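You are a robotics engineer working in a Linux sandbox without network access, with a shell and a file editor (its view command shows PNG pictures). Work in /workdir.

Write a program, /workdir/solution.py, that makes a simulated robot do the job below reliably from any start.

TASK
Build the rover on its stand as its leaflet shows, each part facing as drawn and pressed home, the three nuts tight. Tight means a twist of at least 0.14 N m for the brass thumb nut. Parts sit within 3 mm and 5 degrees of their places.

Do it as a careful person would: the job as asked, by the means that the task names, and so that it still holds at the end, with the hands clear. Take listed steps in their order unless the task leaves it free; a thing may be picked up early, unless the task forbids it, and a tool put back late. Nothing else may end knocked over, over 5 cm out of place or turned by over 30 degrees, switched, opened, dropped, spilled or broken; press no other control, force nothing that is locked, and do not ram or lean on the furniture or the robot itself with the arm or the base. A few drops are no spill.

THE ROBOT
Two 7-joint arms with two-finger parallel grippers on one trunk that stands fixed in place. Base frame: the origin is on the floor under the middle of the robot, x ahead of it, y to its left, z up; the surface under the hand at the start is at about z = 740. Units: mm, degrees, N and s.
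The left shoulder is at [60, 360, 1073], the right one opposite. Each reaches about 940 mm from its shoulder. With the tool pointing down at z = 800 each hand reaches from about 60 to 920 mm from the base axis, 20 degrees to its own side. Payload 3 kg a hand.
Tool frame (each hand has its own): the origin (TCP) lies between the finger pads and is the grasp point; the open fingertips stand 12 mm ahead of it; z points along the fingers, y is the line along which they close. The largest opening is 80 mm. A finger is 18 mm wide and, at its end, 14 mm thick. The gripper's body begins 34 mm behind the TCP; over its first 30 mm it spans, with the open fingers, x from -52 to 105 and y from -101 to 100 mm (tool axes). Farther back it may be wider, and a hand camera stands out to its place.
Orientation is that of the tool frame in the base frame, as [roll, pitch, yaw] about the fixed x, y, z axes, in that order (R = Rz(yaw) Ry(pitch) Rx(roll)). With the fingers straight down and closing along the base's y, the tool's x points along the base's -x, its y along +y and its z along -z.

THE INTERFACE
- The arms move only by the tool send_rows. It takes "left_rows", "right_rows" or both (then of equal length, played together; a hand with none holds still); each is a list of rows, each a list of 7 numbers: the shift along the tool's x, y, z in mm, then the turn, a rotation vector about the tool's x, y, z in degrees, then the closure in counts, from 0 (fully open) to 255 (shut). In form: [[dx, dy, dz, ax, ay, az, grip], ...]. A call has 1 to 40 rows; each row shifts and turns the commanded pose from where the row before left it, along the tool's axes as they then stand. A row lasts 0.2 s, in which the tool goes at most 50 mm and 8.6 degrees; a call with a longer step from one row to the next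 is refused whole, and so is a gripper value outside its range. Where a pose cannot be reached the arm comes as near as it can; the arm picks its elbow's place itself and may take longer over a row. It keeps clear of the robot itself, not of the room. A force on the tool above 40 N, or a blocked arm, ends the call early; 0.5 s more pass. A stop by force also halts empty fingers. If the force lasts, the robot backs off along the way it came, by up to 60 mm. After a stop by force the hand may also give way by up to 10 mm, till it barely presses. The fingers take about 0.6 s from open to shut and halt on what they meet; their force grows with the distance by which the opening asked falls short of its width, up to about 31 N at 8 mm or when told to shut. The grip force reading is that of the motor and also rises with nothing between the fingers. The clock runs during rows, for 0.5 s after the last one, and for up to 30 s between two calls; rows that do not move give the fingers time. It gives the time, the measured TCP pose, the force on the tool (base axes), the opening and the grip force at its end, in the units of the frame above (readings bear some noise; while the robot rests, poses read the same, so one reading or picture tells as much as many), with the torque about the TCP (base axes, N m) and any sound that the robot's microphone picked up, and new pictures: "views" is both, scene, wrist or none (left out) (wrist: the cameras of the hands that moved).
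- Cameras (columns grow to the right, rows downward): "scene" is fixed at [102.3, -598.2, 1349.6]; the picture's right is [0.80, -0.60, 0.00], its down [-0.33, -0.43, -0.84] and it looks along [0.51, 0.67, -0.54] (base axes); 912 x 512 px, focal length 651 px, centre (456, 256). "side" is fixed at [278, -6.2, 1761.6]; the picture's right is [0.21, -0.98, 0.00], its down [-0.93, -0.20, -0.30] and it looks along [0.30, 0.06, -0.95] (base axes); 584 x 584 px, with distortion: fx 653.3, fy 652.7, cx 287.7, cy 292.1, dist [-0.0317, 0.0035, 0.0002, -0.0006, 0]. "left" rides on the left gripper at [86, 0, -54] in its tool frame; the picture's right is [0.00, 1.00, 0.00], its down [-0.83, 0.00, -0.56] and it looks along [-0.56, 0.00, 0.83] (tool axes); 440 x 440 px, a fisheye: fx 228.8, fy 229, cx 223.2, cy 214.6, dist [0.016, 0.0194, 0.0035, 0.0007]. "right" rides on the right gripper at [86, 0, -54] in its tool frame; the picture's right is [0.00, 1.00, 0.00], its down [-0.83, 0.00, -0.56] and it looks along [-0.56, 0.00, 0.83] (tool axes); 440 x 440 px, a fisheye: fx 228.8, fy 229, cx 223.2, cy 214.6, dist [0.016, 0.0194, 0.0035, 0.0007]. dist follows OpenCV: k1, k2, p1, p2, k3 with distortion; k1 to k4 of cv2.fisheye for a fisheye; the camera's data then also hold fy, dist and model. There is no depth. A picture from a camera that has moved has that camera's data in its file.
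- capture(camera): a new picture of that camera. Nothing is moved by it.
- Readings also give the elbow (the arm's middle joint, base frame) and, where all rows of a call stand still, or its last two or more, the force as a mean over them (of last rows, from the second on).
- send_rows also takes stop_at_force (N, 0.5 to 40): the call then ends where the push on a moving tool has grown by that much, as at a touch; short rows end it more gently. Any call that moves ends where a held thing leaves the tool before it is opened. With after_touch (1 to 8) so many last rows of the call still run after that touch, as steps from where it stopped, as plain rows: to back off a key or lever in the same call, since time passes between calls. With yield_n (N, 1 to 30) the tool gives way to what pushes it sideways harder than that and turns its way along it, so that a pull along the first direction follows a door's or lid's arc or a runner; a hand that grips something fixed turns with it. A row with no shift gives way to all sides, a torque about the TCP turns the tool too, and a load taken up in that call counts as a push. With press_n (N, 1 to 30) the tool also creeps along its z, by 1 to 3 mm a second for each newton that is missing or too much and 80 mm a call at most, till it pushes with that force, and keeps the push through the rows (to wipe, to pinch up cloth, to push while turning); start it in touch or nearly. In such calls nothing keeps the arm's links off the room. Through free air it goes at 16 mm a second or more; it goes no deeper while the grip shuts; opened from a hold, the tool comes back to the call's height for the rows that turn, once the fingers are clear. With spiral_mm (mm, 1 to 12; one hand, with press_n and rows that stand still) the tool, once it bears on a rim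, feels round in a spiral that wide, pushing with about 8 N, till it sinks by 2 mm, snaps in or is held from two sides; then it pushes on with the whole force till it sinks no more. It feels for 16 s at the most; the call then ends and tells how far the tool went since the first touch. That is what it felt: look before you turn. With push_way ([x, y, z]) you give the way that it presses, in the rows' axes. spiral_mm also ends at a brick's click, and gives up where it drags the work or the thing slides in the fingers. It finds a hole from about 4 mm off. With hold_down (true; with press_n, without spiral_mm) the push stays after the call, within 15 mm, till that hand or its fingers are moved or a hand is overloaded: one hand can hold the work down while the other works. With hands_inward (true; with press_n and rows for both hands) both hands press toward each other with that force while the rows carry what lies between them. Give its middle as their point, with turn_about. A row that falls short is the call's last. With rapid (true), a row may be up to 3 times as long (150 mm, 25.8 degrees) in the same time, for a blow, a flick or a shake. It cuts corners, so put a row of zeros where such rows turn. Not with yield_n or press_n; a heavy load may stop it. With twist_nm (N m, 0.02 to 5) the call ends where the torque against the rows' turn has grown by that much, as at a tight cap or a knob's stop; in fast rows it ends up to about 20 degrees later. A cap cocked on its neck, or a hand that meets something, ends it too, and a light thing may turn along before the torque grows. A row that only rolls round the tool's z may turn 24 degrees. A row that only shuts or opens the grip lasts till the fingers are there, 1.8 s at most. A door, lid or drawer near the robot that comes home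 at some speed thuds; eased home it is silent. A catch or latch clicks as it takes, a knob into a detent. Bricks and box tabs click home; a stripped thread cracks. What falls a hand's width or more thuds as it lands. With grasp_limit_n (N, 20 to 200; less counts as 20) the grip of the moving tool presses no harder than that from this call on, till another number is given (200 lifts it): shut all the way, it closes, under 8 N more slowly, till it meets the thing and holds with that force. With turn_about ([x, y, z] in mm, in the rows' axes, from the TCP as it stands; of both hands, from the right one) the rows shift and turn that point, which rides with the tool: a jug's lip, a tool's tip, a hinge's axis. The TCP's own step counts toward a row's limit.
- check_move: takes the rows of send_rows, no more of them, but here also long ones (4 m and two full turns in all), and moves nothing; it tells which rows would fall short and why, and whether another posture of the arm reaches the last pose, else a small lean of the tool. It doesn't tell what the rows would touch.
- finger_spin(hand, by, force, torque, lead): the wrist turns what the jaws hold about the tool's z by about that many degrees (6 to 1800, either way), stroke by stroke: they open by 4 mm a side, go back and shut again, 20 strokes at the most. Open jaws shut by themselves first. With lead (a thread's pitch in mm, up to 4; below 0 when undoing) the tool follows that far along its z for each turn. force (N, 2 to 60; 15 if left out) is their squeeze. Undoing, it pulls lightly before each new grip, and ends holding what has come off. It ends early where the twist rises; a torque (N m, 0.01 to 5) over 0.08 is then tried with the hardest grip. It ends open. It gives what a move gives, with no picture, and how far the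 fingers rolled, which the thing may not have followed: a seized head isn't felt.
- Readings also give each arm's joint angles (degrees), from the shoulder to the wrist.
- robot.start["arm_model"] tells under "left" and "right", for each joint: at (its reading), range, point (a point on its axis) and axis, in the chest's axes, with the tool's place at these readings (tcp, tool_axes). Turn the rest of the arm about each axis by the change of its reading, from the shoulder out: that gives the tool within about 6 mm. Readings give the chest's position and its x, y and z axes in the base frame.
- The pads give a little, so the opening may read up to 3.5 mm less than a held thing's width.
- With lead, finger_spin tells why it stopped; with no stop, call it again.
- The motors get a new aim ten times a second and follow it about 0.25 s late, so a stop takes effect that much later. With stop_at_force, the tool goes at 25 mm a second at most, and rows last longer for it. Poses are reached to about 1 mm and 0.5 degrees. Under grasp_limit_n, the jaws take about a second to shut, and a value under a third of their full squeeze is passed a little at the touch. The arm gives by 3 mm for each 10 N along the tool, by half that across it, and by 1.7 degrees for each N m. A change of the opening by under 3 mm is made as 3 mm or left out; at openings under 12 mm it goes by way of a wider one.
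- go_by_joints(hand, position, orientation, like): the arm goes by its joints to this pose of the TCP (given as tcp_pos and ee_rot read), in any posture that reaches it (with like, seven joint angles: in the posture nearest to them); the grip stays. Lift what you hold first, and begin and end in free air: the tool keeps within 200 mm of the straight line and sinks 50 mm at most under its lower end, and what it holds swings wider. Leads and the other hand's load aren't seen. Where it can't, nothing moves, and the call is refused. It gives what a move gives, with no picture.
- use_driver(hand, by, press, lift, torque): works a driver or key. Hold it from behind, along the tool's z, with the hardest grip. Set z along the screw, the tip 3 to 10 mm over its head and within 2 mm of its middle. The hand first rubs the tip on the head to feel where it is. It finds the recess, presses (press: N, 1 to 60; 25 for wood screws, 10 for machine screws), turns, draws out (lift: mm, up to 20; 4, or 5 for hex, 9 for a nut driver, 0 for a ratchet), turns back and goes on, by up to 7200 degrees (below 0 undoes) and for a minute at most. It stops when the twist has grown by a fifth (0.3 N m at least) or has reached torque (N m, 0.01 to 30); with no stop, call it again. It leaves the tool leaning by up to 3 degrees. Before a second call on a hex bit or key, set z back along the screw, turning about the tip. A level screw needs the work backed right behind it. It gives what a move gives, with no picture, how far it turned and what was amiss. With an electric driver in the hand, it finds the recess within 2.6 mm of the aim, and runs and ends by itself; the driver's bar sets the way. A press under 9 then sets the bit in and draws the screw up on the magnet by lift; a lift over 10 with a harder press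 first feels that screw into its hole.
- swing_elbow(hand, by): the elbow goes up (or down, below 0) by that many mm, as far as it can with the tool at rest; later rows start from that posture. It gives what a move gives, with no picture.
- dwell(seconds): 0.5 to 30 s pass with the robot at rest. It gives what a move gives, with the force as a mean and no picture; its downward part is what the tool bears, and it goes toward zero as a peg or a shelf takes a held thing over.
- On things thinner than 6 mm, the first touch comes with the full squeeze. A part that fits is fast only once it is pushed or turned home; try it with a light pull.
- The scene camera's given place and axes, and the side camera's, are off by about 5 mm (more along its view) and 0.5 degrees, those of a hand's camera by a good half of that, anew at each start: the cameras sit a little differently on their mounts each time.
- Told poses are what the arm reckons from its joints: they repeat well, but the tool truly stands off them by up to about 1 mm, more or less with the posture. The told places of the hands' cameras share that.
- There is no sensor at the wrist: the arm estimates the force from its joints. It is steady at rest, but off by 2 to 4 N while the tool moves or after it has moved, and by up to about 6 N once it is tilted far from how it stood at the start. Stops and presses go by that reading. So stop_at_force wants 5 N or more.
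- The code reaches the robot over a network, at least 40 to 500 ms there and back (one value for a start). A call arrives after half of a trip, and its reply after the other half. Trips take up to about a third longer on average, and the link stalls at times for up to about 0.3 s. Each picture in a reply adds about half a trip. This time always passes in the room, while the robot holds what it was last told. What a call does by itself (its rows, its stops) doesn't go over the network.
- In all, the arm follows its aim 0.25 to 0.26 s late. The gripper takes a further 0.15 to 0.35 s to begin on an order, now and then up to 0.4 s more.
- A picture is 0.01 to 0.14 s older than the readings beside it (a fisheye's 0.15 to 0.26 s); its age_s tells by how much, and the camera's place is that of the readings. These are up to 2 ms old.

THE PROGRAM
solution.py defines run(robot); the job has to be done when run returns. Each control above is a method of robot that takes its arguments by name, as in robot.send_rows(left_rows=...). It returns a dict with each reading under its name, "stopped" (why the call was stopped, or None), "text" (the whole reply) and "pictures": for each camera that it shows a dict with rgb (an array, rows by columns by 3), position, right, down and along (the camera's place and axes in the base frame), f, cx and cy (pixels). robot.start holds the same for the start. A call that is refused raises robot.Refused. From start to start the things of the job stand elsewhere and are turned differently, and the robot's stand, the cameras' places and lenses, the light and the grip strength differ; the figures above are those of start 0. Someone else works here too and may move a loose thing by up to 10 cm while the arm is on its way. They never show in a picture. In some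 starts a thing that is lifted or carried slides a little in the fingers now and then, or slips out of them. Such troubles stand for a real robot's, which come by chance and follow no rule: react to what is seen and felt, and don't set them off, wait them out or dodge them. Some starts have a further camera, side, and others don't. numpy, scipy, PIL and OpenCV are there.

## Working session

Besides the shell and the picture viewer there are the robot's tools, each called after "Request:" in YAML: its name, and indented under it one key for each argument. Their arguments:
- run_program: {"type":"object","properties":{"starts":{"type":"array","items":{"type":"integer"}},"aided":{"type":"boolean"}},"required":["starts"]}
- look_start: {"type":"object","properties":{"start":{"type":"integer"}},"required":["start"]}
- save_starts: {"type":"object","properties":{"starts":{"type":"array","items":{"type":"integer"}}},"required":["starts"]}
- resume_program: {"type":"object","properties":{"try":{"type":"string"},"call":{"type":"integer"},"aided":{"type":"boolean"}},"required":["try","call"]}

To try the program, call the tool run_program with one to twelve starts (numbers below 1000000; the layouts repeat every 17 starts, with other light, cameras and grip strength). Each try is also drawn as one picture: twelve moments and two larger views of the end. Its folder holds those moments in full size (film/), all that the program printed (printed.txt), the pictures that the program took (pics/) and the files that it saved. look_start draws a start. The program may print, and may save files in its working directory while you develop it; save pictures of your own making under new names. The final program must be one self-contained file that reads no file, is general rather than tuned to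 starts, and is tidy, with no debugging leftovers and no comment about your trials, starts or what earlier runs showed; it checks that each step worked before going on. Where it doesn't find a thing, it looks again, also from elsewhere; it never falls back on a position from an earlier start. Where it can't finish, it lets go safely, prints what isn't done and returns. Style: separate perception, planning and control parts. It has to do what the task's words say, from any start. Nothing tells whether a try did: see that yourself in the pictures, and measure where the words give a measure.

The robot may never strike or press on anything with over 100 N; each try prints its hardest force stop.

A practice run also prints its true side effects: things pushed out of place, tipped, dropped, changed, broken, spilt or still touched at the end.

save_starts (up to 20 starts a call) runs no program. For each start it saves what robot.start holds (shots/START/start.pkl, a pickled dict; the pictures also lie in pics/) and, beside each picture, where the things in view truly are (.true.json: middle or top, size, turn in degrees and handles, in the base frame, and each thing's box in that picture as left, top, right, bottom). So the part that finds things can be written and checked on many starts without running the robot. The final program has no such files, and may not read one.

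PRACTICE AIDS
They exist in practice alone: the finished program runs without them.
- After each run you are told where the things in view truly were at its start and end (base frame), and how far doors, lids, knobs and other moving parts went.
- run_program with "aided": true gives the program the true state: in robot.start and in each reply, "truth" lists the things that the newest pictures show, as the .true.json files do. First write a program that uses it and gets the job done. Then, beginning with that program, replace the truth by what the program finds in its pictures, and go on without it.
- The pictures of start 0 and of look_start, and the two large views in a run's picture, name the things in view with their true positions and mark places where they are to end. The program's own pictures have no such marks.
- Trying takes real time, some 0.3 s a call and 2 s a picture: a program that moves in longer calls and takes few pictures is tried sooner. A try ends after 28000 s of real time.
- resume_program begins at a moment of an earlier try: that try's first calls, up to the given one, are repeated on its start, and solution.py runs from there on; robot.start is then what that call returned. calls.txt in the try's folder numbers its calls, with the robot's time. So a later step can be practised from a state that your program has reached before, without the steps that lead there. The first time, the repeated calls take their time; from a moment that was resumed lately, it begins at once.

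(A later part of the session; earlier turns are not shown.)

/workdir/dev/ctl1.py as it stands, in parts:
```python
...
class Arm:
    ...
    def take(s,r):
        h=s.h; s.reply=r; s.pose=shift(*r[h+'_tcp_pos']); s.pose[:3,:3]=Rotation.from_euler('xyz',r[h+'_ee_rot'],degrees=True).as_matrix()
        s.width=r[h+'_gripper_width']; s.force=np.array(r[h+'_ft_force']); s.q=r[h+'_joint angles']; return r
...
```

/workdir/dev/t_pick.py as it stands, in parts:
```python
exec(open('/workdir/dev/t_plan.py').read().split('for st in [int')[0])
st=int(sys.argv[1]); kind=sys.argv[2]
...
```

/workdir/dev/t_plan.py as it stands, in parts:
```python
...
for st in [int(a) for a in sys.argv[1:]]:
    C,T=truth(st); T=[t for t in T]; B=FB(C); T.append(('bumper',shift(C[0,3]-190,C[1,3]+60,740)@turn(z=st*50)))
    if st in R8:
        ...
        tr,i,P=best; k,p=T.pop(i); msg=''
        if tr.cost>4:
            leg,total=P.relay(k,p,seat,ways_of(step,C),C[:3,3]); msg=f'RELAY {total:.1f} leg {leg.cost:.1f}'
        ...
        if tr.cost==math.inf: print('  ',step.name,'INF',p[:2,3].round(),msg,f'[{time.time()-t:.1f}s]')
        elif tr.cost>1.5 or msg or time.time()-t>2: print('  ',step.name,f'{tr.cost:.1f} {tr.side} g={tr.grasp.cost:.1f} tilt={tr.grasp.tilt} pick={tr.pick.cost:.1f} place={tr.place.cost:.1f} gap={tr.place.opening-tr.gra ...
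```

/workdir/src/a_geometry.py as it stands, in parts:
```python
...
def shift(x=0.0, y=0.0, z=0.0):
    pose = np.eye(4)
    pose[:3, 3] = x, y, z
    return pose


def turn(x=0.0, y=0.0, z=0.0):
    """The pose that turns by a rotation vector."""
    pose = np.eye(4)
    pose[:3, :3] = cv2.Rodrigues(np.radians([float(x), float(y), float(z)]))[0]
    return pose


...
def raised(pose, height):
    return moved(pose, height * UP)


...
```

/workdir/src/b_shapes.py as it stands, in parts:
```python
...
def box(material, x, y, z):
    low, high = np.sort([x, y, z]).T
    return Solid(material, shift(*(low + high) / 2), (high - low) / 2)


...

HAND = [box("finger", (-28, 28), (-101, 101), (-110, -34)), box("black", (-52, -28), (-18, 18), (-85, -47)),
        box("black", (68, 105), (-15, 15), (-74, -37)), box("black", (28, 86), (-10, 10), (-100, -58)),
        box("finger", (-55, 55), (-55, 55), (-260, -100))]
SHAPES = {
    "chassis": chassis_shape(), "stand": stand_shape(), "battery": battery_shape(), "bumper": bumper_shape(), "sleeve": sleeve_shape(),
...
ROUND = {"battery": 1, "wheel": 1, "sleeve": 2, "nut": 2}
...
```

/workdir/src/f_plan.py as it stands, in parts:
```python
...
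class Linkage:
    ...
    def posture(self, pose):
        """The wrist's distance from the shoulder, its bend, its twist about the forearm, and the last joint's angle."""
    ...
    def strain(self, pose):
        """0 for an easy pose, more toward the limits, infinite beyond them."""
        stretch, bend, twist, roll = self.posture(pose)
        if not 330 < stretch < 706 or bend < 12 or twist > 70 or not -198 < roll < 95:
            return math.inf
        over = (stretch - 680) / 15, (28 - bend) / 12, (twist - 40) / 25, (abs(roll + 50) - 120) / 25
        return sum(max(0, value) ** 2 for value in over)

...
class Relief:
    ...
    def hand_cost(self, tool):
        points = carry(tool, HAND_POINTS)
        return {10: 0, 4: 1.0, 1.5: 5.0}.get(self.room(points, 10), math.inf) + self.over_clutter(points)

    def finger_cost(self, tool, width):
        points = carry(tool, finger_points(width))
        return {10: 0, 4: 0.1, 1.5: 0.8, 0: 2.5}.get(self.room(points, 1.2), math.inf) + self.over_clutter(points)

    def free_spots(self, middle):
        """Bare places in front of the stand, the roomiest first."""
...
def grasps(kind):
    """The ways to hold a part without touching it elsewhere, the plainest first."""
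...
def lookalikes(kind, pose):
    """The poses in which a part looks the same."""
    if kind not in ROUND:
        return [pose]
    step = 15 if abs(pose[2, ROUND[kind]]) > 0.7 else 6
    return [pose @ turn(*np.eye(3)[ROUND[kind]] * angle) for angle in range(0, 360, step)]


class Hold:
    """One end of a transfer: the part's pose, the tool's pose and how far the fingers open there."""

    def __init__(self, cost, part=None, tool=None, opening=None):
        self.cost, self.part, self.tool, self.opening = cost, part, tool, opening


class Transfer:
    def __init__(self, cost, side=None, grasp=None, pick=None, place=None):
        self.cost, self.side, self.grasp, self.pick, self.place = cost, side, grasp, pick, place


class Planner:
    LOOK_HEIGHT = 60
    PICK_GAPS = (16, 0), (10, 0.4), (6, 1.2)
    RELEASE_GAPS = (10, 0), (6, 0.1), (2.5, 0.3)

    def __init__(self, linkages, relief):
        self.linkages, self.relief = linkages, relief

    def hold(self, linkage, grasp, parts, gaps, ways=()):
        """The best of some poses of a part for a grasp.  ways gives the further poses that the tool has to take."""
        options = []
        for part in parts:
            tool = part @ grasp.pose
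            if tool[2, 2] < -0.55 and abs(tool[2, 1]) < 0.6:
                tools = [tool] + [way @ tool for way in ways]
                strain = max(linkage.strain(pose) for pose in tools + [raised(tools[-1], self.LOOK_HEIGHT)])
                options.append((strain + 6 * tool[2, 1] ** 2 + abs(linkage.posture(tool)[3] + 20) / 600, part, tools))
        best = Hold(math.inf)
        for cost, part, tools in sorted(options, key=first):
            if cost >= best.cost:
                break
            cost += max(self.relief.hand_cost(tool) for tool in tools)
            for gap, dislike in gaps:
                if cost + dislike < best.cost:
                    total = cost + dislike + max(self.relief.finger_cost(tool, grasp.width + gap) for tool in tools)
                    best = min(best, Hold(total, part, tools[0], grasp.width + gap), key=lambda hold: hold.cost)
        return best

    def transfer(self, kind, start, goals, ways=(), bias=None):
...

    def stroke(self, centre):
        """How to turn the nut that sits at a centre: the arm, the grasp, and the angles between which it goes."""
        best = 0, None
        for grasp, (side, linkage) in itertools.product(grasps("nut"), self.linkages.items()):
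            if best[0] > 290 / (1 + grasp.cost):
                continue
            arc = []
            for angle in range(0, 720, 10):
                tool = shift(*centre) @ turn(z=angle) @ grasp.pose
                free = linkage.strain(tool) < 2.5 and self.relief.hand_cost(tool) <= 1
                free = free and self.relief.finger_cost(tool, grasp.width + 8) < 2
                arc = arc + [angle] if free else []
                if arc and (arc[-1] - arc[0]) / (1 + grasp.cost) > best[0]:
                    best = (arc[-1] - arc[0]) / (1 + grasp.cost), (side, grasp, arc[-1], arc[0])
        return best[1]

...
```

```bash
cd /workdir; python3 - <<'E'
import re
p='src/b_shapes.py'; s=open(p).read()
old=s[s.index('HAND = ['):s.index('SHAPES = {')]
new='''HAND = [box("finger", (-16, 16), (-95, 95), (-38, -34)), box("finger", (-19.5, 19.5), (-100, 100), (-58, -38)),
        box("finger", (-26, 26), (-104, 104), (-110, -58)), box("black", (-52, 26), (-18, 18), (-85, -47)),
        box("black", (68, 105), (-15, 15), (-74, -37)), box("black", (28, 86), (-10, 10), (-100, -58)),
        box("finger", (-55, 55), (-55, 55), (-260, -100))]
'''
open(p,'w').write(s.replace(old,new))
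p='src/f_plan.py'; s=open(p).read()
s=s.replace("if not 330 < stretch < 706 or","if not 330 < stretch < 708 or").replace("over = (stretch - 680) / 15,","over = (stretch - 686) / 14,")
old=s[s.index('class Hold:'):s.index('    def stroke(')]
new='''class Hold:
    """One end of a transfer: the part's pose, the tool's pose and how far the fingers open there."""

    def __init__(self, cost, part=None, tool=None, opening=None):
        self.cost, self.part, self.tool, self.opening = cost, part, tool, opening


class Transfer:
    def __init__(self, cost, side=None, grasp=None, pick=None, place=None):
        self.cost, self.side, self.grasp, self.pick, self.place = cost, side, grasp, pick, place


def cheapest(*options):
    return min(options, key=lambda option: option.cost)


class Planner:
    """Plans among the things of a relief.  Gaps and offsets come with what speaks against them."""

    LOOK_HEIGHT = 60
    PICK_GAPS = (16, 0), (10, 0.4), (6, 1.2)
    RELEASE_GAPS = (10, 0), (6, 0.1), (2.5, 0.3)
    OFFSETS = (0, 0), (10, 1.5), (-10, 1.5), (22, 2.5), (-22, 2.5)

    def __init__(self, linkages, relief):
        self.linkages, self.relief = linkages, relief

    def hold(self, linkage, grasp, parts, gaps, ways=(), offsets=OFFSETS[:1], limit=math.inf):
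        """The best of some poses of a part for a grasp.  ways gives the further poses that the tool has to take.

        With an offset the hand stands to one side, and the closing fingers draw the part to their middle."""
        options = []
        for part, (offset, dislike) in itertools.product(parts, offsets):
            tool = part @ grasp.pose @ shift(y=offset)
            if tool[2, 2] < -0.55 and abs(tool[2, 1]) < (0.1 if offset else 0.6) and dislike < limit:
                tools = [tool] + [way @ tool for way in ways]
                strain = max(linkage.strain(pose) for pose in tools + [raised(tools[-1], self.LOOK_HEIGHT)])
                cost = dislike + strain + 6 * tool[2, 1] ** 2 + abs(linkage.posture(tool)[3] + 20) / 600
                options.append((cost, part, tools, grasp.width + 2 * abs(offset)))
        best = Hold(math.inf)
        for cost, part, tools, span in sorted(options, key=first):
            if cost >= min(best.cost, limit):
                break
            cost += max(self.relief.hand_cost(tool) for tool in tools)
            for gap, dislike in gaps:
                if cost + dislike < min(best.cost, limit) and span + gap < 80:
                    total = cost + dislike + max(self.relief.finger_cost(tool, span + gap) for tool in tools)
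                    best = cheapest(best, Hold(total, part, tools[0], span + gap))
        return best

    def transfer(self, kind, start, goals, ways=(), bias=None, limit=math.inf):
        """The best way to take a part from its start to one of some goals.  bias adds a cost for each arm."""
        best = Transfer(math.inf)
        starts, goals = lookalikes(kind, start), [pose for goal in goals for pose in lookalikes(kind, goal)]
        offsets = self.OFFSETS[:1 if kind == "wheel" else None]
        for grasp, (side, linkage) in itertools.product(grasps(kind), self.linkages.items()):
            cost = grasp.cost + (bias or {}).get(side, 0)
            if cost < limit:
                place = self.hold(linkage, grasp, goals, self.RELEASE_GAPS, ways, limit=limit - cost)
                if cost + place.cost < limit:
                    pick = self.hold(linkage, grasp, starts, self.PICK_GAPS, (), offsets, limit - cost - place.cost)
                    if cost + place.cost + pick.cost < limit:
                        best = Transfer(cost + place.cost + pick.cost, side, grasp, pick, place)
                        limit = best.cost
        return best

    def relay(self, kind, start, seat, ways, middle):
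        """The first of two transfers that take a part to its seat by way of a free spot, and what both cost."""
        best, total = Transfer(math.inf), math.inf
        yaws = (0,) if ROUND.get(kind) == 2 else range(0, 360, 45)
        for spot in self.relief.free_spots(middle):
            for yaw in yaws:
                stop = shift(*spot) @ turn(z=yaw)
                second = self.transfer(kind, stop, [seat], ways, limit=total)
                if second.cost < total:
                    leg = self.transfer(kind, start, [stop], limit=total - second.cost)
                    if leg.cost < math.inf:
                        best, total = leg, leg.cost + second.cost
            if total < math.inf:
                break
        return best, total

'''
open(p,'w').write(s.replace(old,new))
p='dev/t_plan.py'; s=open(p).read()
s=s.replace("if tr.cost>4:","if tr.cost>4 and k!='wheel':").replace("elif tr.cost>1.5 or msg or time.time()-t>2","elif tr.cost>3.5 or step.name=='rear nut' or time.time()-t>3")
s=s.replace("gap={tr.place.opening-tr.grasp.width:.1f}","open={tr.pick.opening-tr.grasp.width:.0f}/{tr.place.opening-tr.grasp.width:.1f}").replace("T.append(('bumper',shift(C[0,3]-190,C[1,3]+60,740)@turn(z=st*50)))","T.append(('bumper',shift(C[0,3]-225,C[1,3]-300,740)@turn(z=st*50)))")
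open(p,'w').write(s)
E
(python3 dev/t_plan.py 0 1 2 3 4 5 6 7 8 > /tmp/a.txt 2>&1 &  python3 dev/t_plan.py 9 10 11 12 13 14 15 16 > /tmp/b.txt 2>&1; wait); cat /tmp/a.txt /tmp/b.txt | cut -c1-170 | grep -v "rear nut 0\."
```

```text
start 0 [681.  30.]
   radio module INF [574. -77.] RELAY 17.2 leg 16.7 [2.4s]
start 1 [681. -20.]
start 2 [780.09 -19.41]
   yellow motor 5.2 right g=1.6 tilt=24 pick=0.2 place=3.4 open=16/10.0 [ 706.   38.   18. -140.] RELAY 3.1 leg 0.1 [0.4s]
   blue motor 6.8 right g=0.8 tilt=12 pick=4.2 place=1.8 open=60/6.0 [ 702.   48.    6. -154.] RELAY 1.6 leg 0.1 [0.3s]
   deck 5.8 left g=1.5 tilt=-18 pick=4.2 place=0.1 open=54/10.0 [687.  40.  13.  37.] RELAY 3.8 leg 2.4 [0.7s]
   rear nut 4.0 right g=2.1 tilt=-24 pick=0.2 place=1.7 open=16/2.5 [693.  35.  16. -33.] RELAY 4.4 leg 0.1 stroke ('right', -18, 1.7, 40) [3.9s]
   driver module INF [ 870. -122.] RELAY inf leg inf [5.7s]
   radio module INF [ 704. -132.] RELAY 6.5 leg 3.0 [1.2s]
   left wheel 5.0 left g=2.9 tilt=30 pick=0.3 place=1.8 open=16/10.0 [693.  34.  43.  74.]  [1.9s]
   right wheel 4.4 right g=2.4 tilt=-24 pick=0.1 place=1.8 open=16/2.5 [694.  41.  31. -97.]  [0.9s]
start 3 [731. -70.]
start 4 [ 679.54 -119.63]
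   yellow motor 3.6 right g=0.1 tilt=-6 pick=2.6 place=0.9 open=60/10.0 [620.  37.   4.  26.]  [0.1s]
start 5 [731. -70.]
   sensor INF [848.  23.] RELAY 7.3 leg 6.9 [1.8s]
   driver module 6.1 right g=0.0 tilt=0 pick=6.0 place=0.2 open=16/10.0 [684.  57.   0. -65.] RELAY 6.3 leg 6.1 [1.7s]
start 6 [681. -70.]
   right nut 3.7 right g=1.6 tilt=-24 pick=1.8 place=0.3 open=16/10.0 [ 623.   65.   19. -143.]  stroke ('right', 0, 0.0, 290) [2.2s]
   driver module 6.4 right g=0.3 tilt=12 pick=5.9 place=0.2 open=16/10.0 [660.  59.  12. -54.] RELAY 0.5 leg 0.3 [0.5s]
start 7 [729.56 -69.58]
   rear battery 7.1 right g=1.0 tilt=0 pick=5.0 place=1.2 open=6/2.5 [639.  46.   0. -66.] RELAY 7.3 leg 6.0 [12.4s]
   driver module INF [ 860. -157.] RELAY inf leg inf [6.5s]
   radio module INF [ 906. -328.] RELAY 6.7 leg 6.4 [1.8s]
start 8 [679.64  30.61]
   sensor INF [ 872. -250.] RELAY 5.6 leg 5.2 [1.6s]
   driver module 4.5 left g=1.2 tilt=18 pick=3.2 place=0.2 open=16/10.0 [658.  63.  18. -52.] RELAY 1.3 leg 1.1 [0.5s]
start 9 [781.04  30.27]
   yellow motor INF [828. 180.] RELAY 5.0 leg 3.5 [0.7s]
   blue motor 4.4 left g=1.6 tilt=24 pick=0.2 place=2.6 open=16/10.0 [ 702.   36.   18. -141.] RELAY 4.4 leg 0.7 [0.5s]
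   deck INF [825. 315.] RELAY 2.2 leg 0.8 [0.4s]
   rear nut 4.5 left g=2.1 tilt=-24 pick=1.1 place=1.2 open=16/6.0 [690.  34.  17.  36.] RELAY 3.6 leg 0.1 stroke ('left', -18, 1.7, 50) [4.0s]
   driver module INF [879. 193.] RELAY 7.5 leg 4.5 [1.9s]
   radio module INF [644. -78.] RELAY 11.0 leg 1.4 [0.8s]
   left wheel 3.6 left g=2.0 tilt=-18 pick=0.1 place=1.5 open=16/10.0 [693.  40.  22. -90.]  [1.9s]
   right wheel 6.3 right g=2.9 tilt=30 pick=0.3 place=3.1 open=16/10.0 [696.  34.  42.  75.]  [0.9s]
start 10 [731. -20.]
   yellow motor 5.8 right g=0.8 tilt=12 pick=4.5 place=0.5 open=60/10.0 [ 691.   45.    8. -146.] RELAY 5.8 leg 4.6 [1.2s]
   rear nut 1.4 right g=0.3 tilt=-12 pick=0.1 place=0.9 open=16/6.0 [680.  44.   6. -25.]  stroke ('right', -6, 0.6, 110) [2.6s]
   driver module INF [647.  88.] RELAY 1.7 leg 1.1 [0.7s]
start 11 [681. -70.]
start 12 [779.63 -69.27]
   rear battery 7.1 left g=1.7 tilt=-18 pick=0.2 place=5.2 open=16/2.5 [702.  45.  18. -73.] RELAY 1.7 leg 0.3 [4.0s]
   yellow motor 7.1 right g=1.2 tilt=18 pick=5.0 place=0.9 open=16/10.0 [ 697.   40.   11. -148.] RELAY 3.2 leg 1.1 [0.4s]
   rear nut 2.0 right g=1.7 tilt=-18 pick=0.2 place=0.2 open=16/10.0 [689.  41.  12. -33.]  stroke ('right', -18, 1.7, 100) [3.3s]
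   sensor INF [ 851. -180.] RELAY inf leg inf [8.3s]
   driver module INF [ 766. -276.] RELAY 5.8 leg 1.5 [1.1s]
   left wheel 5.2 left g=2.4 tilt=-24 pick=0.1 place=2.6 open=16/10.0 [697.  25.  31. -94.]  [1.9s]
   right wheel 3.6 right g=2.4 tilt=-24 pick=0.2 place=1.1 open=16/10.0 [698.  50.  30. -97.]  [1.0s]
start 13 [680.89  30.25]
   right sleeve 4.9 left g=0.8 tilt=12 pick=3.9 place=0.1 open=60/10.0 [659.  62.   6. -23.] RELAY 4.9 leg 4.8 [3.2s]
   driver module INF [801. -77.] RELAY 7.3 leg 7.0 [1.7s]
   radio module INF [ 828. -254.] RELAY 2.0 leg 1.7 [0.7s]
start 14 [680.8 -70. ]
   driver module INF [684.  53.] RELAY 11.6 leg 11.1 [1.7s]
start 15 [681. -70.]
   radio module 5.8 right g=1.3 tilt=0 pick=2.0 place=2.6 open=16/10.0 [615.  45.   0.  21.] RELAY 2.7 leg 2.4 [1.1s]
start 16 [681.  30.]
   sensor INF [ 857. -186.] RELAY inf leg inf [6.7s]
```

```bash
cd /workdir; sed -n 22,80p runs/007_start0/solution.py | cut -c1-230; grep -v "^ *spin\|stroke" runs/007_start0/printed.txt | cut -c1-200 | head -120
```

```text
def run(robot):
    A={h:Arm(robot,h) for h in('left','right')}; LOG=[]
    def shot(a,label):
        LOG.append(dict(label=label,side=a.side,pic=a.picture(),pose=a.pose.copy(),width=a.width)); pickle.dump(LOG,open('log.pkl','wb'))
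    def park(a): a.travel(tool_pose((420,400 if a.side=='left' else -400,960),180),900)
    def say(a,label,goal): print(f"  {label}: t={a.reply['t']:.0f} off={(a.pose[:3,3]-goal[:3,3]).round(1)} F={a.force} T={a.torque} w={a.width} g={a.reply[a.side+'_gripper_force']} stop={a.reply['stopped']} |",[l for l in a.reply
    up=lambda T,d: shift(0,0,d)@T
    for a in A.values(): park(a)
    last=None
    for n,(name,side,part,target,xy,tip,yaw,w,entry) in enumerate(JOBS):
        a=A[side]; print('==',n,name,side)
        if last is not None and last is not a: park(last)
        last=a; target=CH@target
        G=min([tool_pose((*xy,tip+12),yaw+k) for k in (0,180)],key=lambda G:a.linkage.strain(part@G)+a.linkage.strain(target@G)+1e-3*abs(a.linkage.posture(target@G)[2]))
        pick,place=part@G,target@G
        a.jaws(min(80,w+16)); a.travel(up(pick,45),880,rest=3); shot(a,f'{n} {name} before')
        a.move(up(pick,10)); a.settle(pick); say(a,'at pick',pick); a.jaws(0,rest=3); say(a,'shut',pick); shot(a,f'{n} {name} gripped')
        a.move(up(pick,50)); a.travel(up(place,entry+15),880); a.settle(up(place,entry+3)); say(a,'hover',place); shot(a,f'{n} {name} hover')
        a.move(up(a.aim,-entry-4),step=3,stop_at_force=7); say(a,'down',place)
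        if name=='nut':
            if a.pose[2,3]-place[2,3]>entry-.5: a.move(rest=3,press_n=6,spiral_mm=3); say(a,'spiral',place)
            shot(a,f'{n} {name} pressed')
            for k in range(4):
                a.call('finger_spin',by=720,force=20,torque=.2,lead=1.5); say(a,'spin',place)
                if 'twist' in a.reply['text'] or 'tight' in a.reply['text']: break
            a.grip=255*(1-a.width/80)
        else:
            if a.pose[2,3]-place[2,3]>entry-1.5: a.move(rest=3,press_n=15,spiral_mm=4); say(a,'spiral',place)
            a.move(rest=8,press_n=10 if name in('sleeve','deck') else 26); say(a,'press',place); shot(a,f'{n} {name} pressed')
            a.jaws(w+5,rest=3); say(a,'open',place)
        a.move(up(a.pose,50),rest=2); shot(a,f'{n} {name} after')
    for side,s in(('right',-1),('left',1)):
        a=A[side]; print('== wheel',side)
        if last is not a: park(last)
        last=a
        part=shift(606,30+s*165,771); target=CH@shift(64.2,s*63.3,12)
        G=shift(0,s*3,3)@tool_pose((0,0,0),90 if s>0 else 270,-20)
        G=shift(0,s*3,3)@tool_pose((0,0,0),270 if s>0 else 90,25)
        if s<0: G=shift(0,s*3,3)@tool_pose((0,0,0),270,-15)
        else: G=shift(0,s*3,3)@tool_pose((0,0,0),90,-15)
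        pick,place=part@G,target@G; out=lambda T,d: shift(0,s*d,0)@T
        print(a.linkage.posture(pick),a.linkage.posture(place))
        a.jaws(76); a.travel(up(pick,60),900,rest=3); shot(a,f'{side} wheel before')
        a.settle(pick); say(a,'at pick',pick); a.jaws(0,rest=3); say(a,'shut',pick); shot(a,f'{side} wheel gripped')
        a.move(up(pick,50)); a.travel(out(place,20),900); a.settle(out(place,15)); say(a,'hover',place); shot(a,f'{side} wheel hover')
        a.move(out(a.aim,-17),step=3,stop_at_force=7); say(a,'in',place)
        way=[float(v) for v in np.array([0,-s,0])@place[:3,:3]]
        if s*(a.pose[1,3]-place[1,3])>9.5: a.move(rest=3,press_n=15,spiral_mm=4,push_way=way); say(a,'spiral',place)
        a.move(rest=12,press_n=24,push_way=way); say(a,'press',place); shot(a,f'{side} wheel pressed')
        a.jaws(72,rest=3); say(a,'open',place); a.move(up(out(a.pose,10),60),rest=2); shot(a,f'{side} wheel after')
    park(last)
== 0 battery left
  at pick: t=16 off=[ 0.3  0.2 -0.9] F=[0.1 0.5 1.3] T=[-0.14  0.04  0.05] w=30.0 g=0.0 stop=None | ["left joints allow a turn about the tool's z of: [160.0, -260.0]"]
  shut: t=18 off=[ 0.3  0.2 -1. ] F=[0.2 0.5 1.4] T=[-0.15  0.04  0.06] w=12.9 g=30.9 stop=None | ["left joints allow a turn about the tool's z of: [160.0, -260.0]"]
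  hover: t=26 off=[-0.4 -0.4 11.3] F=[-1.3  0.4  0.7] T=[-0.11 -0.09  0.21] w=12.9 g=31.4 stop=None | ["left joints allow a turn about the tool's z of: [170.0, -210.0]"]
  down: t=28 off=[-0.5 -0.1  2.9] F=[-2.2  0.  -1.5] T=[-0.1  -0.16  0.25] w=12.9 g=31.7 stop=stopped in row 5 (left hand): the force on the tool changed by as much as was asked; the commanded pose no
  press: t=30 off=[ 0.4 -0.7 -2.2] F=[-11.7   5.7  25.6] T=[0.03 0.09 0.26] w=12.9 g=31.0 stop=None | ["left joints allow a turn about the tool's z of: [170.0, -210.0]", 'heard: snap']
  open: t=33 off=[ 0.2 -0.4 -2. ] F=[ 0.2 -0.7  0. ] T=[-0.03  0.04  0.24] w=18.8 g=0.1 stop=None | ["left joints allow a turn about the tool's z of: [170.0, -210.0]"]
== 1 battery left
  at pick: t=44 off=[ 0.2  0.2 -0.1] F=[-0.3  0.4  0.3] T=[ 0.02 -0.14  0.23] w=30.0 g=0.0 stop=None | ["left joints allow a turn about the tool's z of: [190.0, -230.0]"]
  shut: t=46 off=[ 0.2  0.2 -0.1] F=[-0.2  0.4  0.3] T=[ 0.03 -0.15  0.24] w=12.9 g=31.3 stop=None | ["left joints allow a turn about the tool's z of: [190.0, -230.0]"]
  hover: t=54 off=[-0.2 -0.2 11.6] F=[-0.7  0.7  0.8] T=[-0.08 -0.04  0.24] w=12.9 g=30.7 stop=None | ["left joints allow a turn about the tool's z of: [180.0, -210.0]"]
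  down: t=56 off=[-0.2  0.1  3.8] F=[-0.2  0.3  0.9] T=[-0.05 -0.01  0.29] w=12.9 g=30.7 stop=stopped in row 5 (left hand): the force on the tool changed by as much as was asked; the commanded pose no
  press: t=58 off=[ 0.1 -0.7 -2.2] F=[-10.8   6.1  24.4] T=[-0.02 -0.02  0.36] w=12.9 g=30.6 stop=None | ["left joints allow a turn about the tool's z of: [170.0, -210.0]", 'heard: snap']
  open: t=61 off=[ 0.8 -0.4 -1.9] F=[ 1.7 -1.1  0.4] T=[ 0.14 -0.08  0.26] w=18.2 g=0.1 stop=None | ["left joints allow a turn about the tool's z of: [170.0, -210.0]"]
== 2 bumper left
  at pick: t=73 off=[0.3 0.9 0.2] F=[3.4 8.5 2.2] T=[-0.59  0.2  -0.03] w=72.0 g=0.1 stop=None | ["left joints allow a turn about the tool's z of: [220.0, -160.0]"]
  shut: t=75 off=[0.1 0.9 0.2] F=[2.1 7.3 2.6] T=[-0.48  0.13 -0.05] w=55.2 g=31.1 stop=None | ["left joints allow a turn about the tool's z of: [220.0, -160.0]"]
  hover: t=85 off=[ 0.5 -0.7 12.7] F=[-5.3  0.8 21.9] T=[0.24 0.07 0.32] w=55.2 g=31.0 stop=None | ["left joints allow a turn about the tool's z of: [90.0, -300.0]"]
  down: t=86 off=[ 0.6  0.3 12.8] F=[-0.6 -1.7  0.7] T=[ 0.2  -0.06  0.26] w=55.2 g=31.0 stop=stopped in row 3 (left hand): the force on the tool changed by as much as was asked; the commanded pose no
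  spiral: t=95 off=[-6.2 -0.6  6.9] F=[-0.9 -0.4  2.5] T=[ 0.15 -0.03  0.18] w=55.2 g=30.6 stop=stopped in row 3 (left hand): it sank and bears again, or is held from two sides; the commanded pose is 
  press: t=97 off=[-6.  -0.7  5.8] F=[-10.    5.9  26.2] T=[0.27 0.08 0.2 ] w=55.2 g=31.0 stop=None | ["left joints allow a turn about the tool's z of: [90.0, -300.0]", 'heard: snap']
  open: t=100 off=[-6.2 -0.4  5.8] F=[-0.7 -0.6 -0.5] T=[ 0.22 -0.15  0.18] w=60.2 g=0.1 stop=None | ["left joints allow a turn about the tool's z of: [90.0, -300.0]"]
== 3 yellow motor left
  at pick: t=108 off=[ 0.2  0.1 -0.2] F=[-0.5  0.6  0.2] T=[-0.08 -0.19  0.17] w=35.3 g=0.0 stop=None | ["left joints allow a turn about the tool's z of: [80.0, -330.0]"]
  shut: t=109 off=[ 0.2  0.1 -0.2] F=[-0.5  0.6  0.1] T=[-0.07 -0.19  0.17] w=18.5 g=31.2 stop=None | ["left joints allow a turn about the tool's z of: [80.0, -330.0]"]
  hover: t=121 off=[ 0.7 -0.   8. ] F=[ 0.2  0.9 -0.2] T=[-0.07 -0.1   0.18] w=18.5 g=30.9 stop=None | ["left joints allow a turn about the tool's z of: [250.0, -110.0]"]
  down: t=122 off=[1.1 0.  5.7] F=[-0.5  0.8  2.3] T=[-0.12 -0.11  0.23] w=18.5 g=31.2 stop=stopped in row 4 (left hand): the force on the tool changed by as much as was asked; the commanded pose now 
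  spiral: t=134 off=[-0.7  0.5 -0.3] F=[-0.5 -0.2  1.8] T=[ 0.02 -0.39  0.39] w=18.5 g=31.3 stop=stopped in row 3 (left hand): it sank and bears again, or is held from two sides; the commanded pose is
  press: t=137 off=[-0.5  0.4 -0.4] F=[-12.7   5.3  25.8] T=[ 0.08 -0.13  0.35] w=18.5 g=31.1 stop=None | ["left joints allow a turn about the tool's z of: [250.0, -110.0]"]
  open: t=139 off=[-0.6  0.5 -0.4] F=[-0.4 -0.1  0.2] T=[ 0.   -0.26  0.33] w=23.5 g=0.1 stop=None | ["left joints allow a turn about the tool's z of: [250.0, -110.0]"]
== 4 blue motor right
  at pick: t=154 off=[-0.3  0.7  0. ] F=[-0.1  0.2 -0.6] T=[ 0.21 -0.14  0.03] w=35.3 g=0.0 stop=None | ["right joints allow a turn about the tool's z of: [180.0, -230.0]"]
  shut: t=156 off=[-0.8  0.3 -0.1] F=[ 0.5  0.6 -0.3] T=[ 0.09 -0.06 -0.02] w=18.5 g=30.6 stop=None | ["right joints allow a turn about the tool's z of: [180.0, -230.0]"]
  hover: t=164 off=[ 0.2 -0.4  8. ] F=[-0.8 -0.7  1.1] T=[ 0.22 -0.21 -0.12] w=18.5 g=30.4 stop=None | ["right joints allow a turn about the tool's z of: [100.0, -250.0]"]
  down: t=166 off=[ 0.2 -0.1  5.1] F=[-0.6 -0.6  0.3] T=[ 0.09 -0.13 -0.11] w=18.5 g=30.6 stop=stopped in row 4 (right hand): the force on the tool changed by as much as was asked; the commanded pose 
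  spiral: t=175 off=[-1.5  1.1  1.2] F=[-0.8  0.5 -1.7] T=[ 0.13 -0.16 -0.14] w=18.5 g=30.9 stop=stopped in row 3 (right hand): it sank and bears again, or is held from two sides; the commanded pose i
  press: t=177 off=[-0.1  0.9 -0.1] F=[-13.8  -7.1  26.6] T=[ 0.06 -0.19  0.07] w=18.5 g=30.9 stop=None | ["right joints allow a turn about the tool's z of: [100.0, -250.0]", 'heard: snap']
  open: t=179 off=[-0.1  0.9 -0.1] F=[-1.5  2.1 -1.4] T=[-0.16 -0.21  0.03] w=23.5 g=0.1 stop=None | ["right joints allow a turn about the tool's z of: [100.0, -250.0]"]
== 5 sleeve right
  at pick: t=190 off=[ 0.2 -0.1  0.2] F=[-0.9 -0.1 -1.4] T=[ 0.16 -0.12 -0.05] w=29.7 g=0.1 stop=None | ["right joints allow a turn about the tool's z of: [140.0, -260.0]"]
  shut: t=192 off=[ 0.2 -0.1  0.2] F=[-0.8  0.  -1.3] T=[ 0.15 -0.11 -0.06] w=13.4 g=30.6 stop=None | ["right joints allow a turn about the tool's z of: [140.0, -260.0]"]
  hover: t=197 off=[ 0.2 -0.2 40.9] F=[ 1.2 -0.8 -0.3] T=[ 0.26  0.08 -0.07] w=13.4 g=30.7 stop=None | ["right joints allow a turn about the tool's z of: [100.0, -250.0]"]
  down: t=200 off=[ 0.4 -0.1  0. ] F=[0.4 1.2 0.8] T=[-0.01 -0.08 -0.03] w=13.4 g=31.4 stop=None | ["right joints allow a turn about the tool's z of: [100.0, -250.0]"]
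  press: t=202 off=[0.9 0.3 0. ] F=[-3.1 -2.2 10.6] T=[-0.1  -0.01 -0.02] w=13.4 g=31.1 stop=None | ["right joints allow a turn about the tool's z of: [100.0, -250.0]"]
  open: t=204 off=[0.8 0.3 0. ] F=[ 0.7  0.9 -1.3] T=[ 0.05 -0.02 -0.08] w=19.3 g=0.1 stop=None | ["right joints allow a turn about the tool's z of: [100.0, -250.0]"]
== 6 sleeve right
  at pick: t=215 off=[-0.1 -0.4  0.3] F=[-0.3 -0.5  0.2] T=[ 0.18 -0.18 -0.11] w=30.2 g=0.1 stop=None | ["right joints allow a turn about the tool's z of: [110.0, -290.0]"]
  shut: t=217 off=[-0.1 -0.4  0.3] F=[-0.4 -0.4  0.2] T=[ 0.17 -0.18 -0.1 ] w=13.2 g=30.5 stop=None | ["right joints allow a turn about the tool's z of: [110.0, -290.0]"]
  hover: t=224 off=[ 0.   0.5 40.5] F=[-0.6 -1.1 -0.3] T=[ 0.22 -0.24 -0.12] w=13.2 g=30.7 stop=None | ["right joints allow a turn about the tool's z of: [110.0, -270.0]"]
  down: t=226 off=[ 0.4  0.4 36.2] F=[1.  0.8 1.1] T=[-0.04 -0.01 -0.12] w=13.2 g=30.8 stop=stopped in row 4 (right hand): the force on the tool changed by as much as was asked; the commanded pose now
  press: t=228 off=[-0.2  0.2 24.6] F=[0.3 0.6 2. ] T=[ 0.01 -0.08  0.09] w=13.2 g=31.1 stop=None | ["right joints allow a turn about the tool's z of: [110.0, -270.0]"]
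  open: t=230 off=[-0.2  0.2 24.6] F=[0.3 0.6 1.9] T=[ 0.02 -0.07  0.09] w=19.3 g=0.0 stop=None | ["right joints allow a turn about the tool's z of: [110.0, -270.0]"]
== 7 sleeve left
  at pick: t=243 off=[0.2 0.2 0. ] F=[ 0.4  0.  -0.1] T=[ 0.01 -0.05  0.12] w=29.7 g=0.1 stop=None | ["left joints allow a turn about the tool's z of: [270.0, -140.0]"]
  shut: t=244 off=[0.2 0.2 0. ] F=[0.4 0.  0. ] T=[ 0.   -0.04  0.11] w=13.4 g=31.1 stop=None | ["left joints allow a turn about the tool's z of: [270.0, -140.0]"]
  hover: t=252 off=[ 0.2 -0.2 40.6] F=[0.  1.  2.3] T=[-0.28 -0.03  0.2 ] w=13.4 g=30.8 stop=None | ["left joints allow a turn about the tool's z of: [260.0, -120.0]"]
  down: t=254 off=[ 0.1 -0.1 36. ] F=[-0.8 -0.4  2.4] T=[0.   0.02 0.22] w=13.4 g=31.4 stop=stopped in row 4 (left hand): the force on the tool changed by as much as was asked; the commanded pose now 
  press: t=256 off=[ 0.  -0.2 35.7] F=[-4.   1.1  9.8] T=[0.04 0.11 0.23] w=13.4 g=31.1 stop=None | ["left joints allow a turn about the tool's z of: [260.0, -120.0]"]
  open: t=258 off=[ 0.  -0.3 35.5] F=[ 0.1 -1.1  1.7] T=[0.06 0.09 0.23] w=19.6 g=0.0 stop=None | ["left joints allow a turn about the tool's z of: [260.0, -120.0]"]
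== 8 deck left
  at pick: t=266 off=[ 0.7 -0.2  1. ] F=[-1.5 -0.1  1.4] T=[ 0.07 -0.2   0.21] w=36.4 g=0.1 stop=stopped in row 3 (left hand): the force on the tool passed its limit at 40 N (the readings are from aft
  shut: t=267 off=[ 0.6 -0.2  1. ] F=[-1.3  0.   0.9] T=[ 0.05 -0.19  0.19] w=19.3 g=30.9 stop=None | ["left joints allow a turn about the tool's z of: [240.0, -140.0]", 'stops so far: 1, the hardest 
  hover: t=277 off=[ 0.3 -0.7 12.7] F=[-1.8  0.  -0.8] T=[-0.13 -0.16 -0.02] w=19.3 g=31.4 stop=None | ["left joints allow a turn about the tool's z of: [260.0, -110.0]", 'stops so far: 1, the hardest
  down: t=278 off=[ 0.  -0.2  9.4] F=[-2.   1.2  2.2] T=[-0.14 -0.08  0.09] w=19.3 g=30.9 stop=stopped in row 3 (left hand): the force on the tool changed by as much as was asked; the commanded pose n
  spiral: t=281 off=[-0.3 -0.4  1. ] F=[-1.   0.2 -0.2] T=[-0.18 -0.14  0.03] w=19.3 g=31.1 stop=stopped in row 3 (left hand): it sank and bears again, or is held from two sides; the commanded pose is
  press: t=283 off=[-0.2 -0.7  0.9] F=[-6.   2.8 11. ] T=[-0.12 -0.02  0.04] w=19.3 g=31.1 stop=None | ["left joints allow a turn about the tool's z of: [260.0, -110.0]", 'stops so far: 1, the hardest
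  open: t=285 off=[-0.3 -0.7  1. ] F=[-0.3 -0.4  0.7] T=[-0.12 -0.12  0.01] w=25.2 g=0.0 stop=None | ["left joints allow a turn about the tool's z of: [260.0, -110.0]", 'stops so far: 1, the hardest a
== 9 nut right
  at pick: t=301 off=[0.4 0.4 1.5] F=[-2.9  0.3 11.6] T=[ 1.01 -0.22  0.12] w=38.1 g=0.2 stop=None | ["right joints allow a turn about the tool's z of: [110.0, -250.0]", 'stops so far: 1, the hardest 
  shut: t=302 off=[0.5 0.8 1.4] F=[-3.5 -0.2 11. ] T=[ 1.11 -0.24  0.25] w=20.7 g=31.1 stop=None | ["right joints allow a turn about the tool's z of: [110.0, -250.0]", 'stops so far: 1, the hardest at
  hover: t=310 off=[-0.5 -0.4 10.3] F=[-0.3  1.2  0.8] T=[-0.03 -0.12 -0.21] w=20.7 g=31.1 stop=None | ["right joints allow a turn about the tool's z of: [100.0, -250.0]", 'stops so far: 1, the hardes
  down: t=312 off=[-0.1 -0.2  8. ] F=[-0.7  1.   1.2] T=[ 0.16 -0.07 -0.07] w=20.7 g=30.5 stop=stopped in row 4 (right hand): the force on the tool changed by as much as was asked; the commanded pose 
  spiral: t=316 off=[ 0.4 -0.1  7.9] F=[-2.   1.  -0.7] T=[-0.04 -0.31 -0.22] w=20.7 g=30.2 stop=stopped in row 3 (right hand): it sank and bears again, or is held from two sides; the commanded pose i
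== 10 nut right
  at pick: t=524 off=[ 0.3  0.3 -0.1] F=[-0.2  1.5 -1. ] T=[-0.03 -0.09  0.08] w=37.5 g=0.1 stop=None | ["right joints allow a turn about the tool's z of: [130.0, -260.0]", 'stops so far: 1, the harde
  shut: t=526 off=[ 0.3  0.3 -0.2] F=[ 0.   0.9 -2.5] T=[0.   0.01 0.11] w=20.4 g=31.0 stop=None | ["right joints allow a turn about the tool's z of: [130.0, -260.0]", 'stops so far: 1, the hardest at
  hover: t=534 off=[ 0.3 -0.1 11.3] F=[-1.3  2.1 -1.4] T=[-0.03 -0.12 -0.15] w=20.4 g=31.6 stop=None | ["right joints allow a turn about the tool's z of: [110.0, -270.0]", 'stops so far: 1, the hardes
  down: t=535 off=[-0.1 -0.1  6.1] F=[-0.8  1.8 -2.4] T=[-0.05 -0.09  0.15] w=20.4 g=31.5 stop=stopped in row 4 (right hand): the force on the tool changed by as much as was asked; the commanded pose 
== 11 nut right
  at pick: t=709 off=[0.3 0.1 0.1] F=[-0.9  0.6 -0.5] T=[ 0.11 -0.17 -0.29] w=37.8 g=0.0 stop=None | ["right joints allow a turn about the tool's z of: [150.0, -270.0]", 'stops so far: 1, the hardest 
  shut: t=710 off=[0.2 0.1 0. ] F=[-0.9  0.7 -0.5] T=[ 0.11 -0.17 -0.28] w=20.7 g=31.4 stop=None | ["right joints allow a turn about the tool's z of: [150.0, -270.0]", 'stops so far: 1, the hardest at
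  hover: t=720 off=[ 0.  -0.  10.3] F=[-0.3  2.3  0.5] T=[-0.07 -0.1  -0.11] w=20.7 g=31.1 stop=None | ["right joints allow a turn about the tool's z of: [100.0, -270.0]", 'stops so far: 1, the hardes
  down: t=722 off=[0.3 0.2 6.9] F=[ 0.   0.4 -1.1] T=[ 0.1  -0.18 -0.04] w=20.7 g=30.6 stop=stopped in row 4 (right hand): the force on the tool changed by as much as was asked; the commanded pose now
== 12 sensor left
  at pick: t=952 off=[-0.4  0.   0.3] F=[-0.4 -0.4  1.4] T=[-0.04 -0.08 -0.06] w=59.4 g=0.0 stop=None | ["left joints allow a turn about the tool's z of: [230.0, -180.0]", 'stops so far: 1, the hardes
  shut: t=954 off=[-0.4  0.   0.3] F=[-0.4 -0.4  1.4] T=[-0.05 -0.09 -0.06] w=43.4 g=30.4 stop=None | ["left joints allow a turn about the tool's z of: [230.0, -180.0]", 'stops so far: 1, the hardest 
  hover: t=962 off=[-0.2  0.4 10. ] F=[-0.2  2.2  0.2] T=[-0.07 -0.07  0.19] w=43.4 g=31.2 stop=None | ["left joints allow a turn about the tool's z of: [260.0, -110.0]", 'stops so far: 1, the hardest
  down: t=963 off=[-0.4  0.1  7.1] F=[0.5 1.  1.1] T=[0.1  0.04 0.21] w=43.4 g=31.1 stop=stopped in row 3 (left hand): the force on the tool changed by as much as was asked; the commanded pose now lie
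  spiral: t=970 off=[-2.8  0.1  7.1] F=[0.1 1.1 2.2] T=[-0.04  0.07  0.1 ] w=43.4 g=30.6 stop=stopped in row 3 (left hand): it sank and bears again, or is held from two sides; the commanded pose is no
  press: t=972 off=[-2.7  0.1  7. ] F=[-9.6  7.  25.9] T=[0.11 0.27 0.08] w=43.4 g=30.8 stop=None | ["left joints allow a turn about the tool's z of: [260.0, -120.0]", 'stops so far: 1, the hardest at
  open: t=975 off=[-2.2 -0.7  7.1] F=[-1.3  0.3  2. ] T=[-0.04 -0.06  0.05] w=47.6 g=0.0 stop=None | ["left joints allow a turn about the tool's z of: [260.0, -120.0]", 'stops so far: 1, the hardest a
== 13 driver right
  at pick: t=991 off=[ 0.  -0.1 -0.2] F=[-1.3  1.  -1.6] T=[-0.11 -0.24 -0.11] w=49.8 g=0.0 stop=None | ["right joints allow a turn about the tool's z of: [220.0, -150.0]", 'stops so far: 1, the harde
  shut: t=992 off=[ 0.   0.  -0.1] F=[-1.3  1.  -1.7] T=[-0.1  -0.24 -0.11] w=33.3 g=31.2 stop=None | ["right joints allow a turn about the tool's z of: [220.0, -150.0]", 'stops so far: 1, the hardest
  hover: t=1001 off=[0.2 0.2 9.4] F=[ 0.1  3.4 -1.9] T=[-0.19 -0.06 -0.14] w=33.3 g=31.1 stop=None | ["right joints allow a turn about the tool's z of: [190.0, -160.0]", 'stops so far: 1, the hardest 
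  down: t=1002 off=[0.2 0.4 5.7] F=[ 0.8  0.9 -0.8] T=[ 0.09 -0.14 -0.14] w=33.3 g=31.0 stop=stopped in row 4 (right hand): the force on the tool changed by as much as was asked; the commanded pose no
  spiral: t=1010 off=[ 0.3 -0.3  1.7] F=[-0.6  0.2  1.6] T=[ 0.   -0.2  -0.14] w=33.3 g=30.9 stop=stopped in row 3 (right hand): it sank and bears again, or is held from two sides; the commanded pose 
  press: t=1012 off=[0.3 0.2 0.6] F=[-11.1  -5.   26.8] T=[-0.24  0.16 -0.16] w=33.3 g=31.3 stop=None | ["right joints allow a turn about the tool's z of: [190.0, -170.0]", 'heard: snap', 'stops so fa
  open: t=1015 off=[0.4 0.1 0.7] F=[-0.1  2.5  0.6] T=[-0.11 -0.14 -0.05] w=39.2 g=0.0 stop=None | ["right joints allow a turn about the tool's z of: [190.0, -170.0]", 'stops so far: 1, the hardest at
== 14 radio right
  at pick: t=1029 off=[ 0.1 -0.5  0.1] F=[-0.2 -2.5  0.8] T=[ 0.04 -0.21 -0.46] w=50.1 g=0.0 stop=None | ["right joints allow a turn about the tool's z of: [60.0, -340.0]", 'stops so far: 1, the harde
  shut: t=1030 off=[ 0.1 -0.4  0.1] F=[-0.6 -2.7  0.3] T=[ 0.11 -0.09 -0.32] w=33.3 g=30.2 stop=None | ["right joints allow a turn about the tool's z of: [60.0, -340.0]", 'stops so far: 1, the hardest
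  hover: t=1041 off=[ 0.1  0.3 10. ] F=[0.  6.2 5.3] T=[ 0.   -0.21 -0.1 ] w=32.8 g=31.0 stop=None | ["right joints allow a turn about the tool's z of: [200.0, -160.0]", 'stops so far: 1, the hardest 
  down: t=1043 off=[-0.1 -0.1  8.6] F=[1.4 3.5 1.1] T=[-0.02 -0.12 -0.06] w=32.8 g=31.4 stop=stopped in row 3 (right hand): the force on the tool changed by as much as was asked; the commanded pose no
  spiral: t=1049 off=[0.1 1.2 7.9] F=[0.2 1.2 0.2] T=[ 0.16 -0.07 -0.14] w=32.8 g=30.4 stop=stopped in row 3 (right hand): it sank and bears again, or is held from two sides; the commanded pose is now
  press: t=1051 off=[0.4 1.4 3.1] F=[-12.6  -5.   25.7] T=[0.   0.06 0.01] w=32.8 g=31.1 stop=None | ["right joints allow a turn about the tool's z of: [200.0, -170.0]", 'heard: snap', 'stops so far: 
  open: t=1054 off=[0.2 1.4 3.4] F=[-0.1  1.  -0.2] T=[ 0.13 -0.11  0.03] w=38.9 g=0.1 stop=None | ["right joints allow a turn about the tool's z of: [200.0, -170.0]", 'stops so far: 1, the hardest at
== wheel right
(502.2626747859037, 24.819129046000423, -98.067484196379) (657.1903023776593, 43.86945234827957, -80.59556611514898)
  at pick: t=1064 off=[-0.1  0.1  0.4] F=[0.9 1.3 0.6] T=[-0.04 -0.01 -0.1 ] w=75.9 g=0.0 stop=None | ["right joints allow a turn about the tool's z of: [230.0, -170.0]", 'stops so far: 1, the hardest
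  shut: t=1066 off=[-0.2  0.1  0.5] F=[0.4 0.8 0.6] T=[ 0.01 -0.09 -0.1 ] w=54.9 g=30.8 stop=None | ["right joints allow a turn about the tool's z of: [230.0, -170.0]", 'stops so far: 1, the hardest a
  hover: t=1075 off=[  0.4 -15.2  -0.1] F=[-0.3  0.8 -0.7] T=[-0.02 -0.25 -0.28] w=54.9 g=31.0 stop=None | ["right joints allow a turn about the tool's z of: [210.0, -150.0]", 'stops so far: 1, the ha
  in: t=1077 off=[-0.3 -1.2 -0.7] F=[-1.9 -0.8 -1.8] T=[ 0.03 -0.18 -0.06] w=54.9 g=30.7 stop=stopped in row 6 (right hand): the force on the tool changed by as much as was asked; the commanded pose n
  press: t=1080 off=[ 0.  2. -1.] F=[-12.4 -24.7   2. ] T=[ 0.19 -0.18  0.01] w=54.9 g=31.1 stop=None | ["right joints allow a turn about the tool's z of: [210.0, -150.0]", 'heard: snap', 'stops so fa
  open: t=1082 off=[-0.2  1.8 -1. ] F=[1.6 0.7 0.1] T=[-0.03 -0.05 -0.09] w=72.0 g=0.0 stop=None | ["right joints allow a turn about the tool's z of: [210.0, -150.0]", 'stops so far: 1, the hardest at
== wheel left
(488.07711340340285, 25.210231429241475, -104.61119586312128) (637.8829562103094, 41.98636962965996, -86.43935604917499)
  at pick: t=1096 off=[-0.1 -0.1 -0.1] F=[0.7 1.1 0.1] T=[0.02 0.11 0.28] w=75.6 g=0.1 stop=None | ["left joints allow a turn about the tool's z of: [170.0, -240.0]", 'stops so far: 1, the hardest at 
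  shut: t=1097 off=[-0.4  0.  -0.3] F=[0.2 1.9 1. ] T=[-0.03  0.1   0.23] w=54.9 g=30.2 stop=None | ["left joints allow a turn about the tool's z of: [170.0, -240.0]", 'stops so far: 1, the hardest at
  hover: t=1106 off=[-0.2 15.2 -0.2] F=[-1.2  1.6  0.9] T=[0.   0.   0.22] w=55.2 g=30.7 stop=None | ["left joints allow a turn about the tool's z of: [150.0, -220.0]", 'stops so far: 1, the hardest a
```

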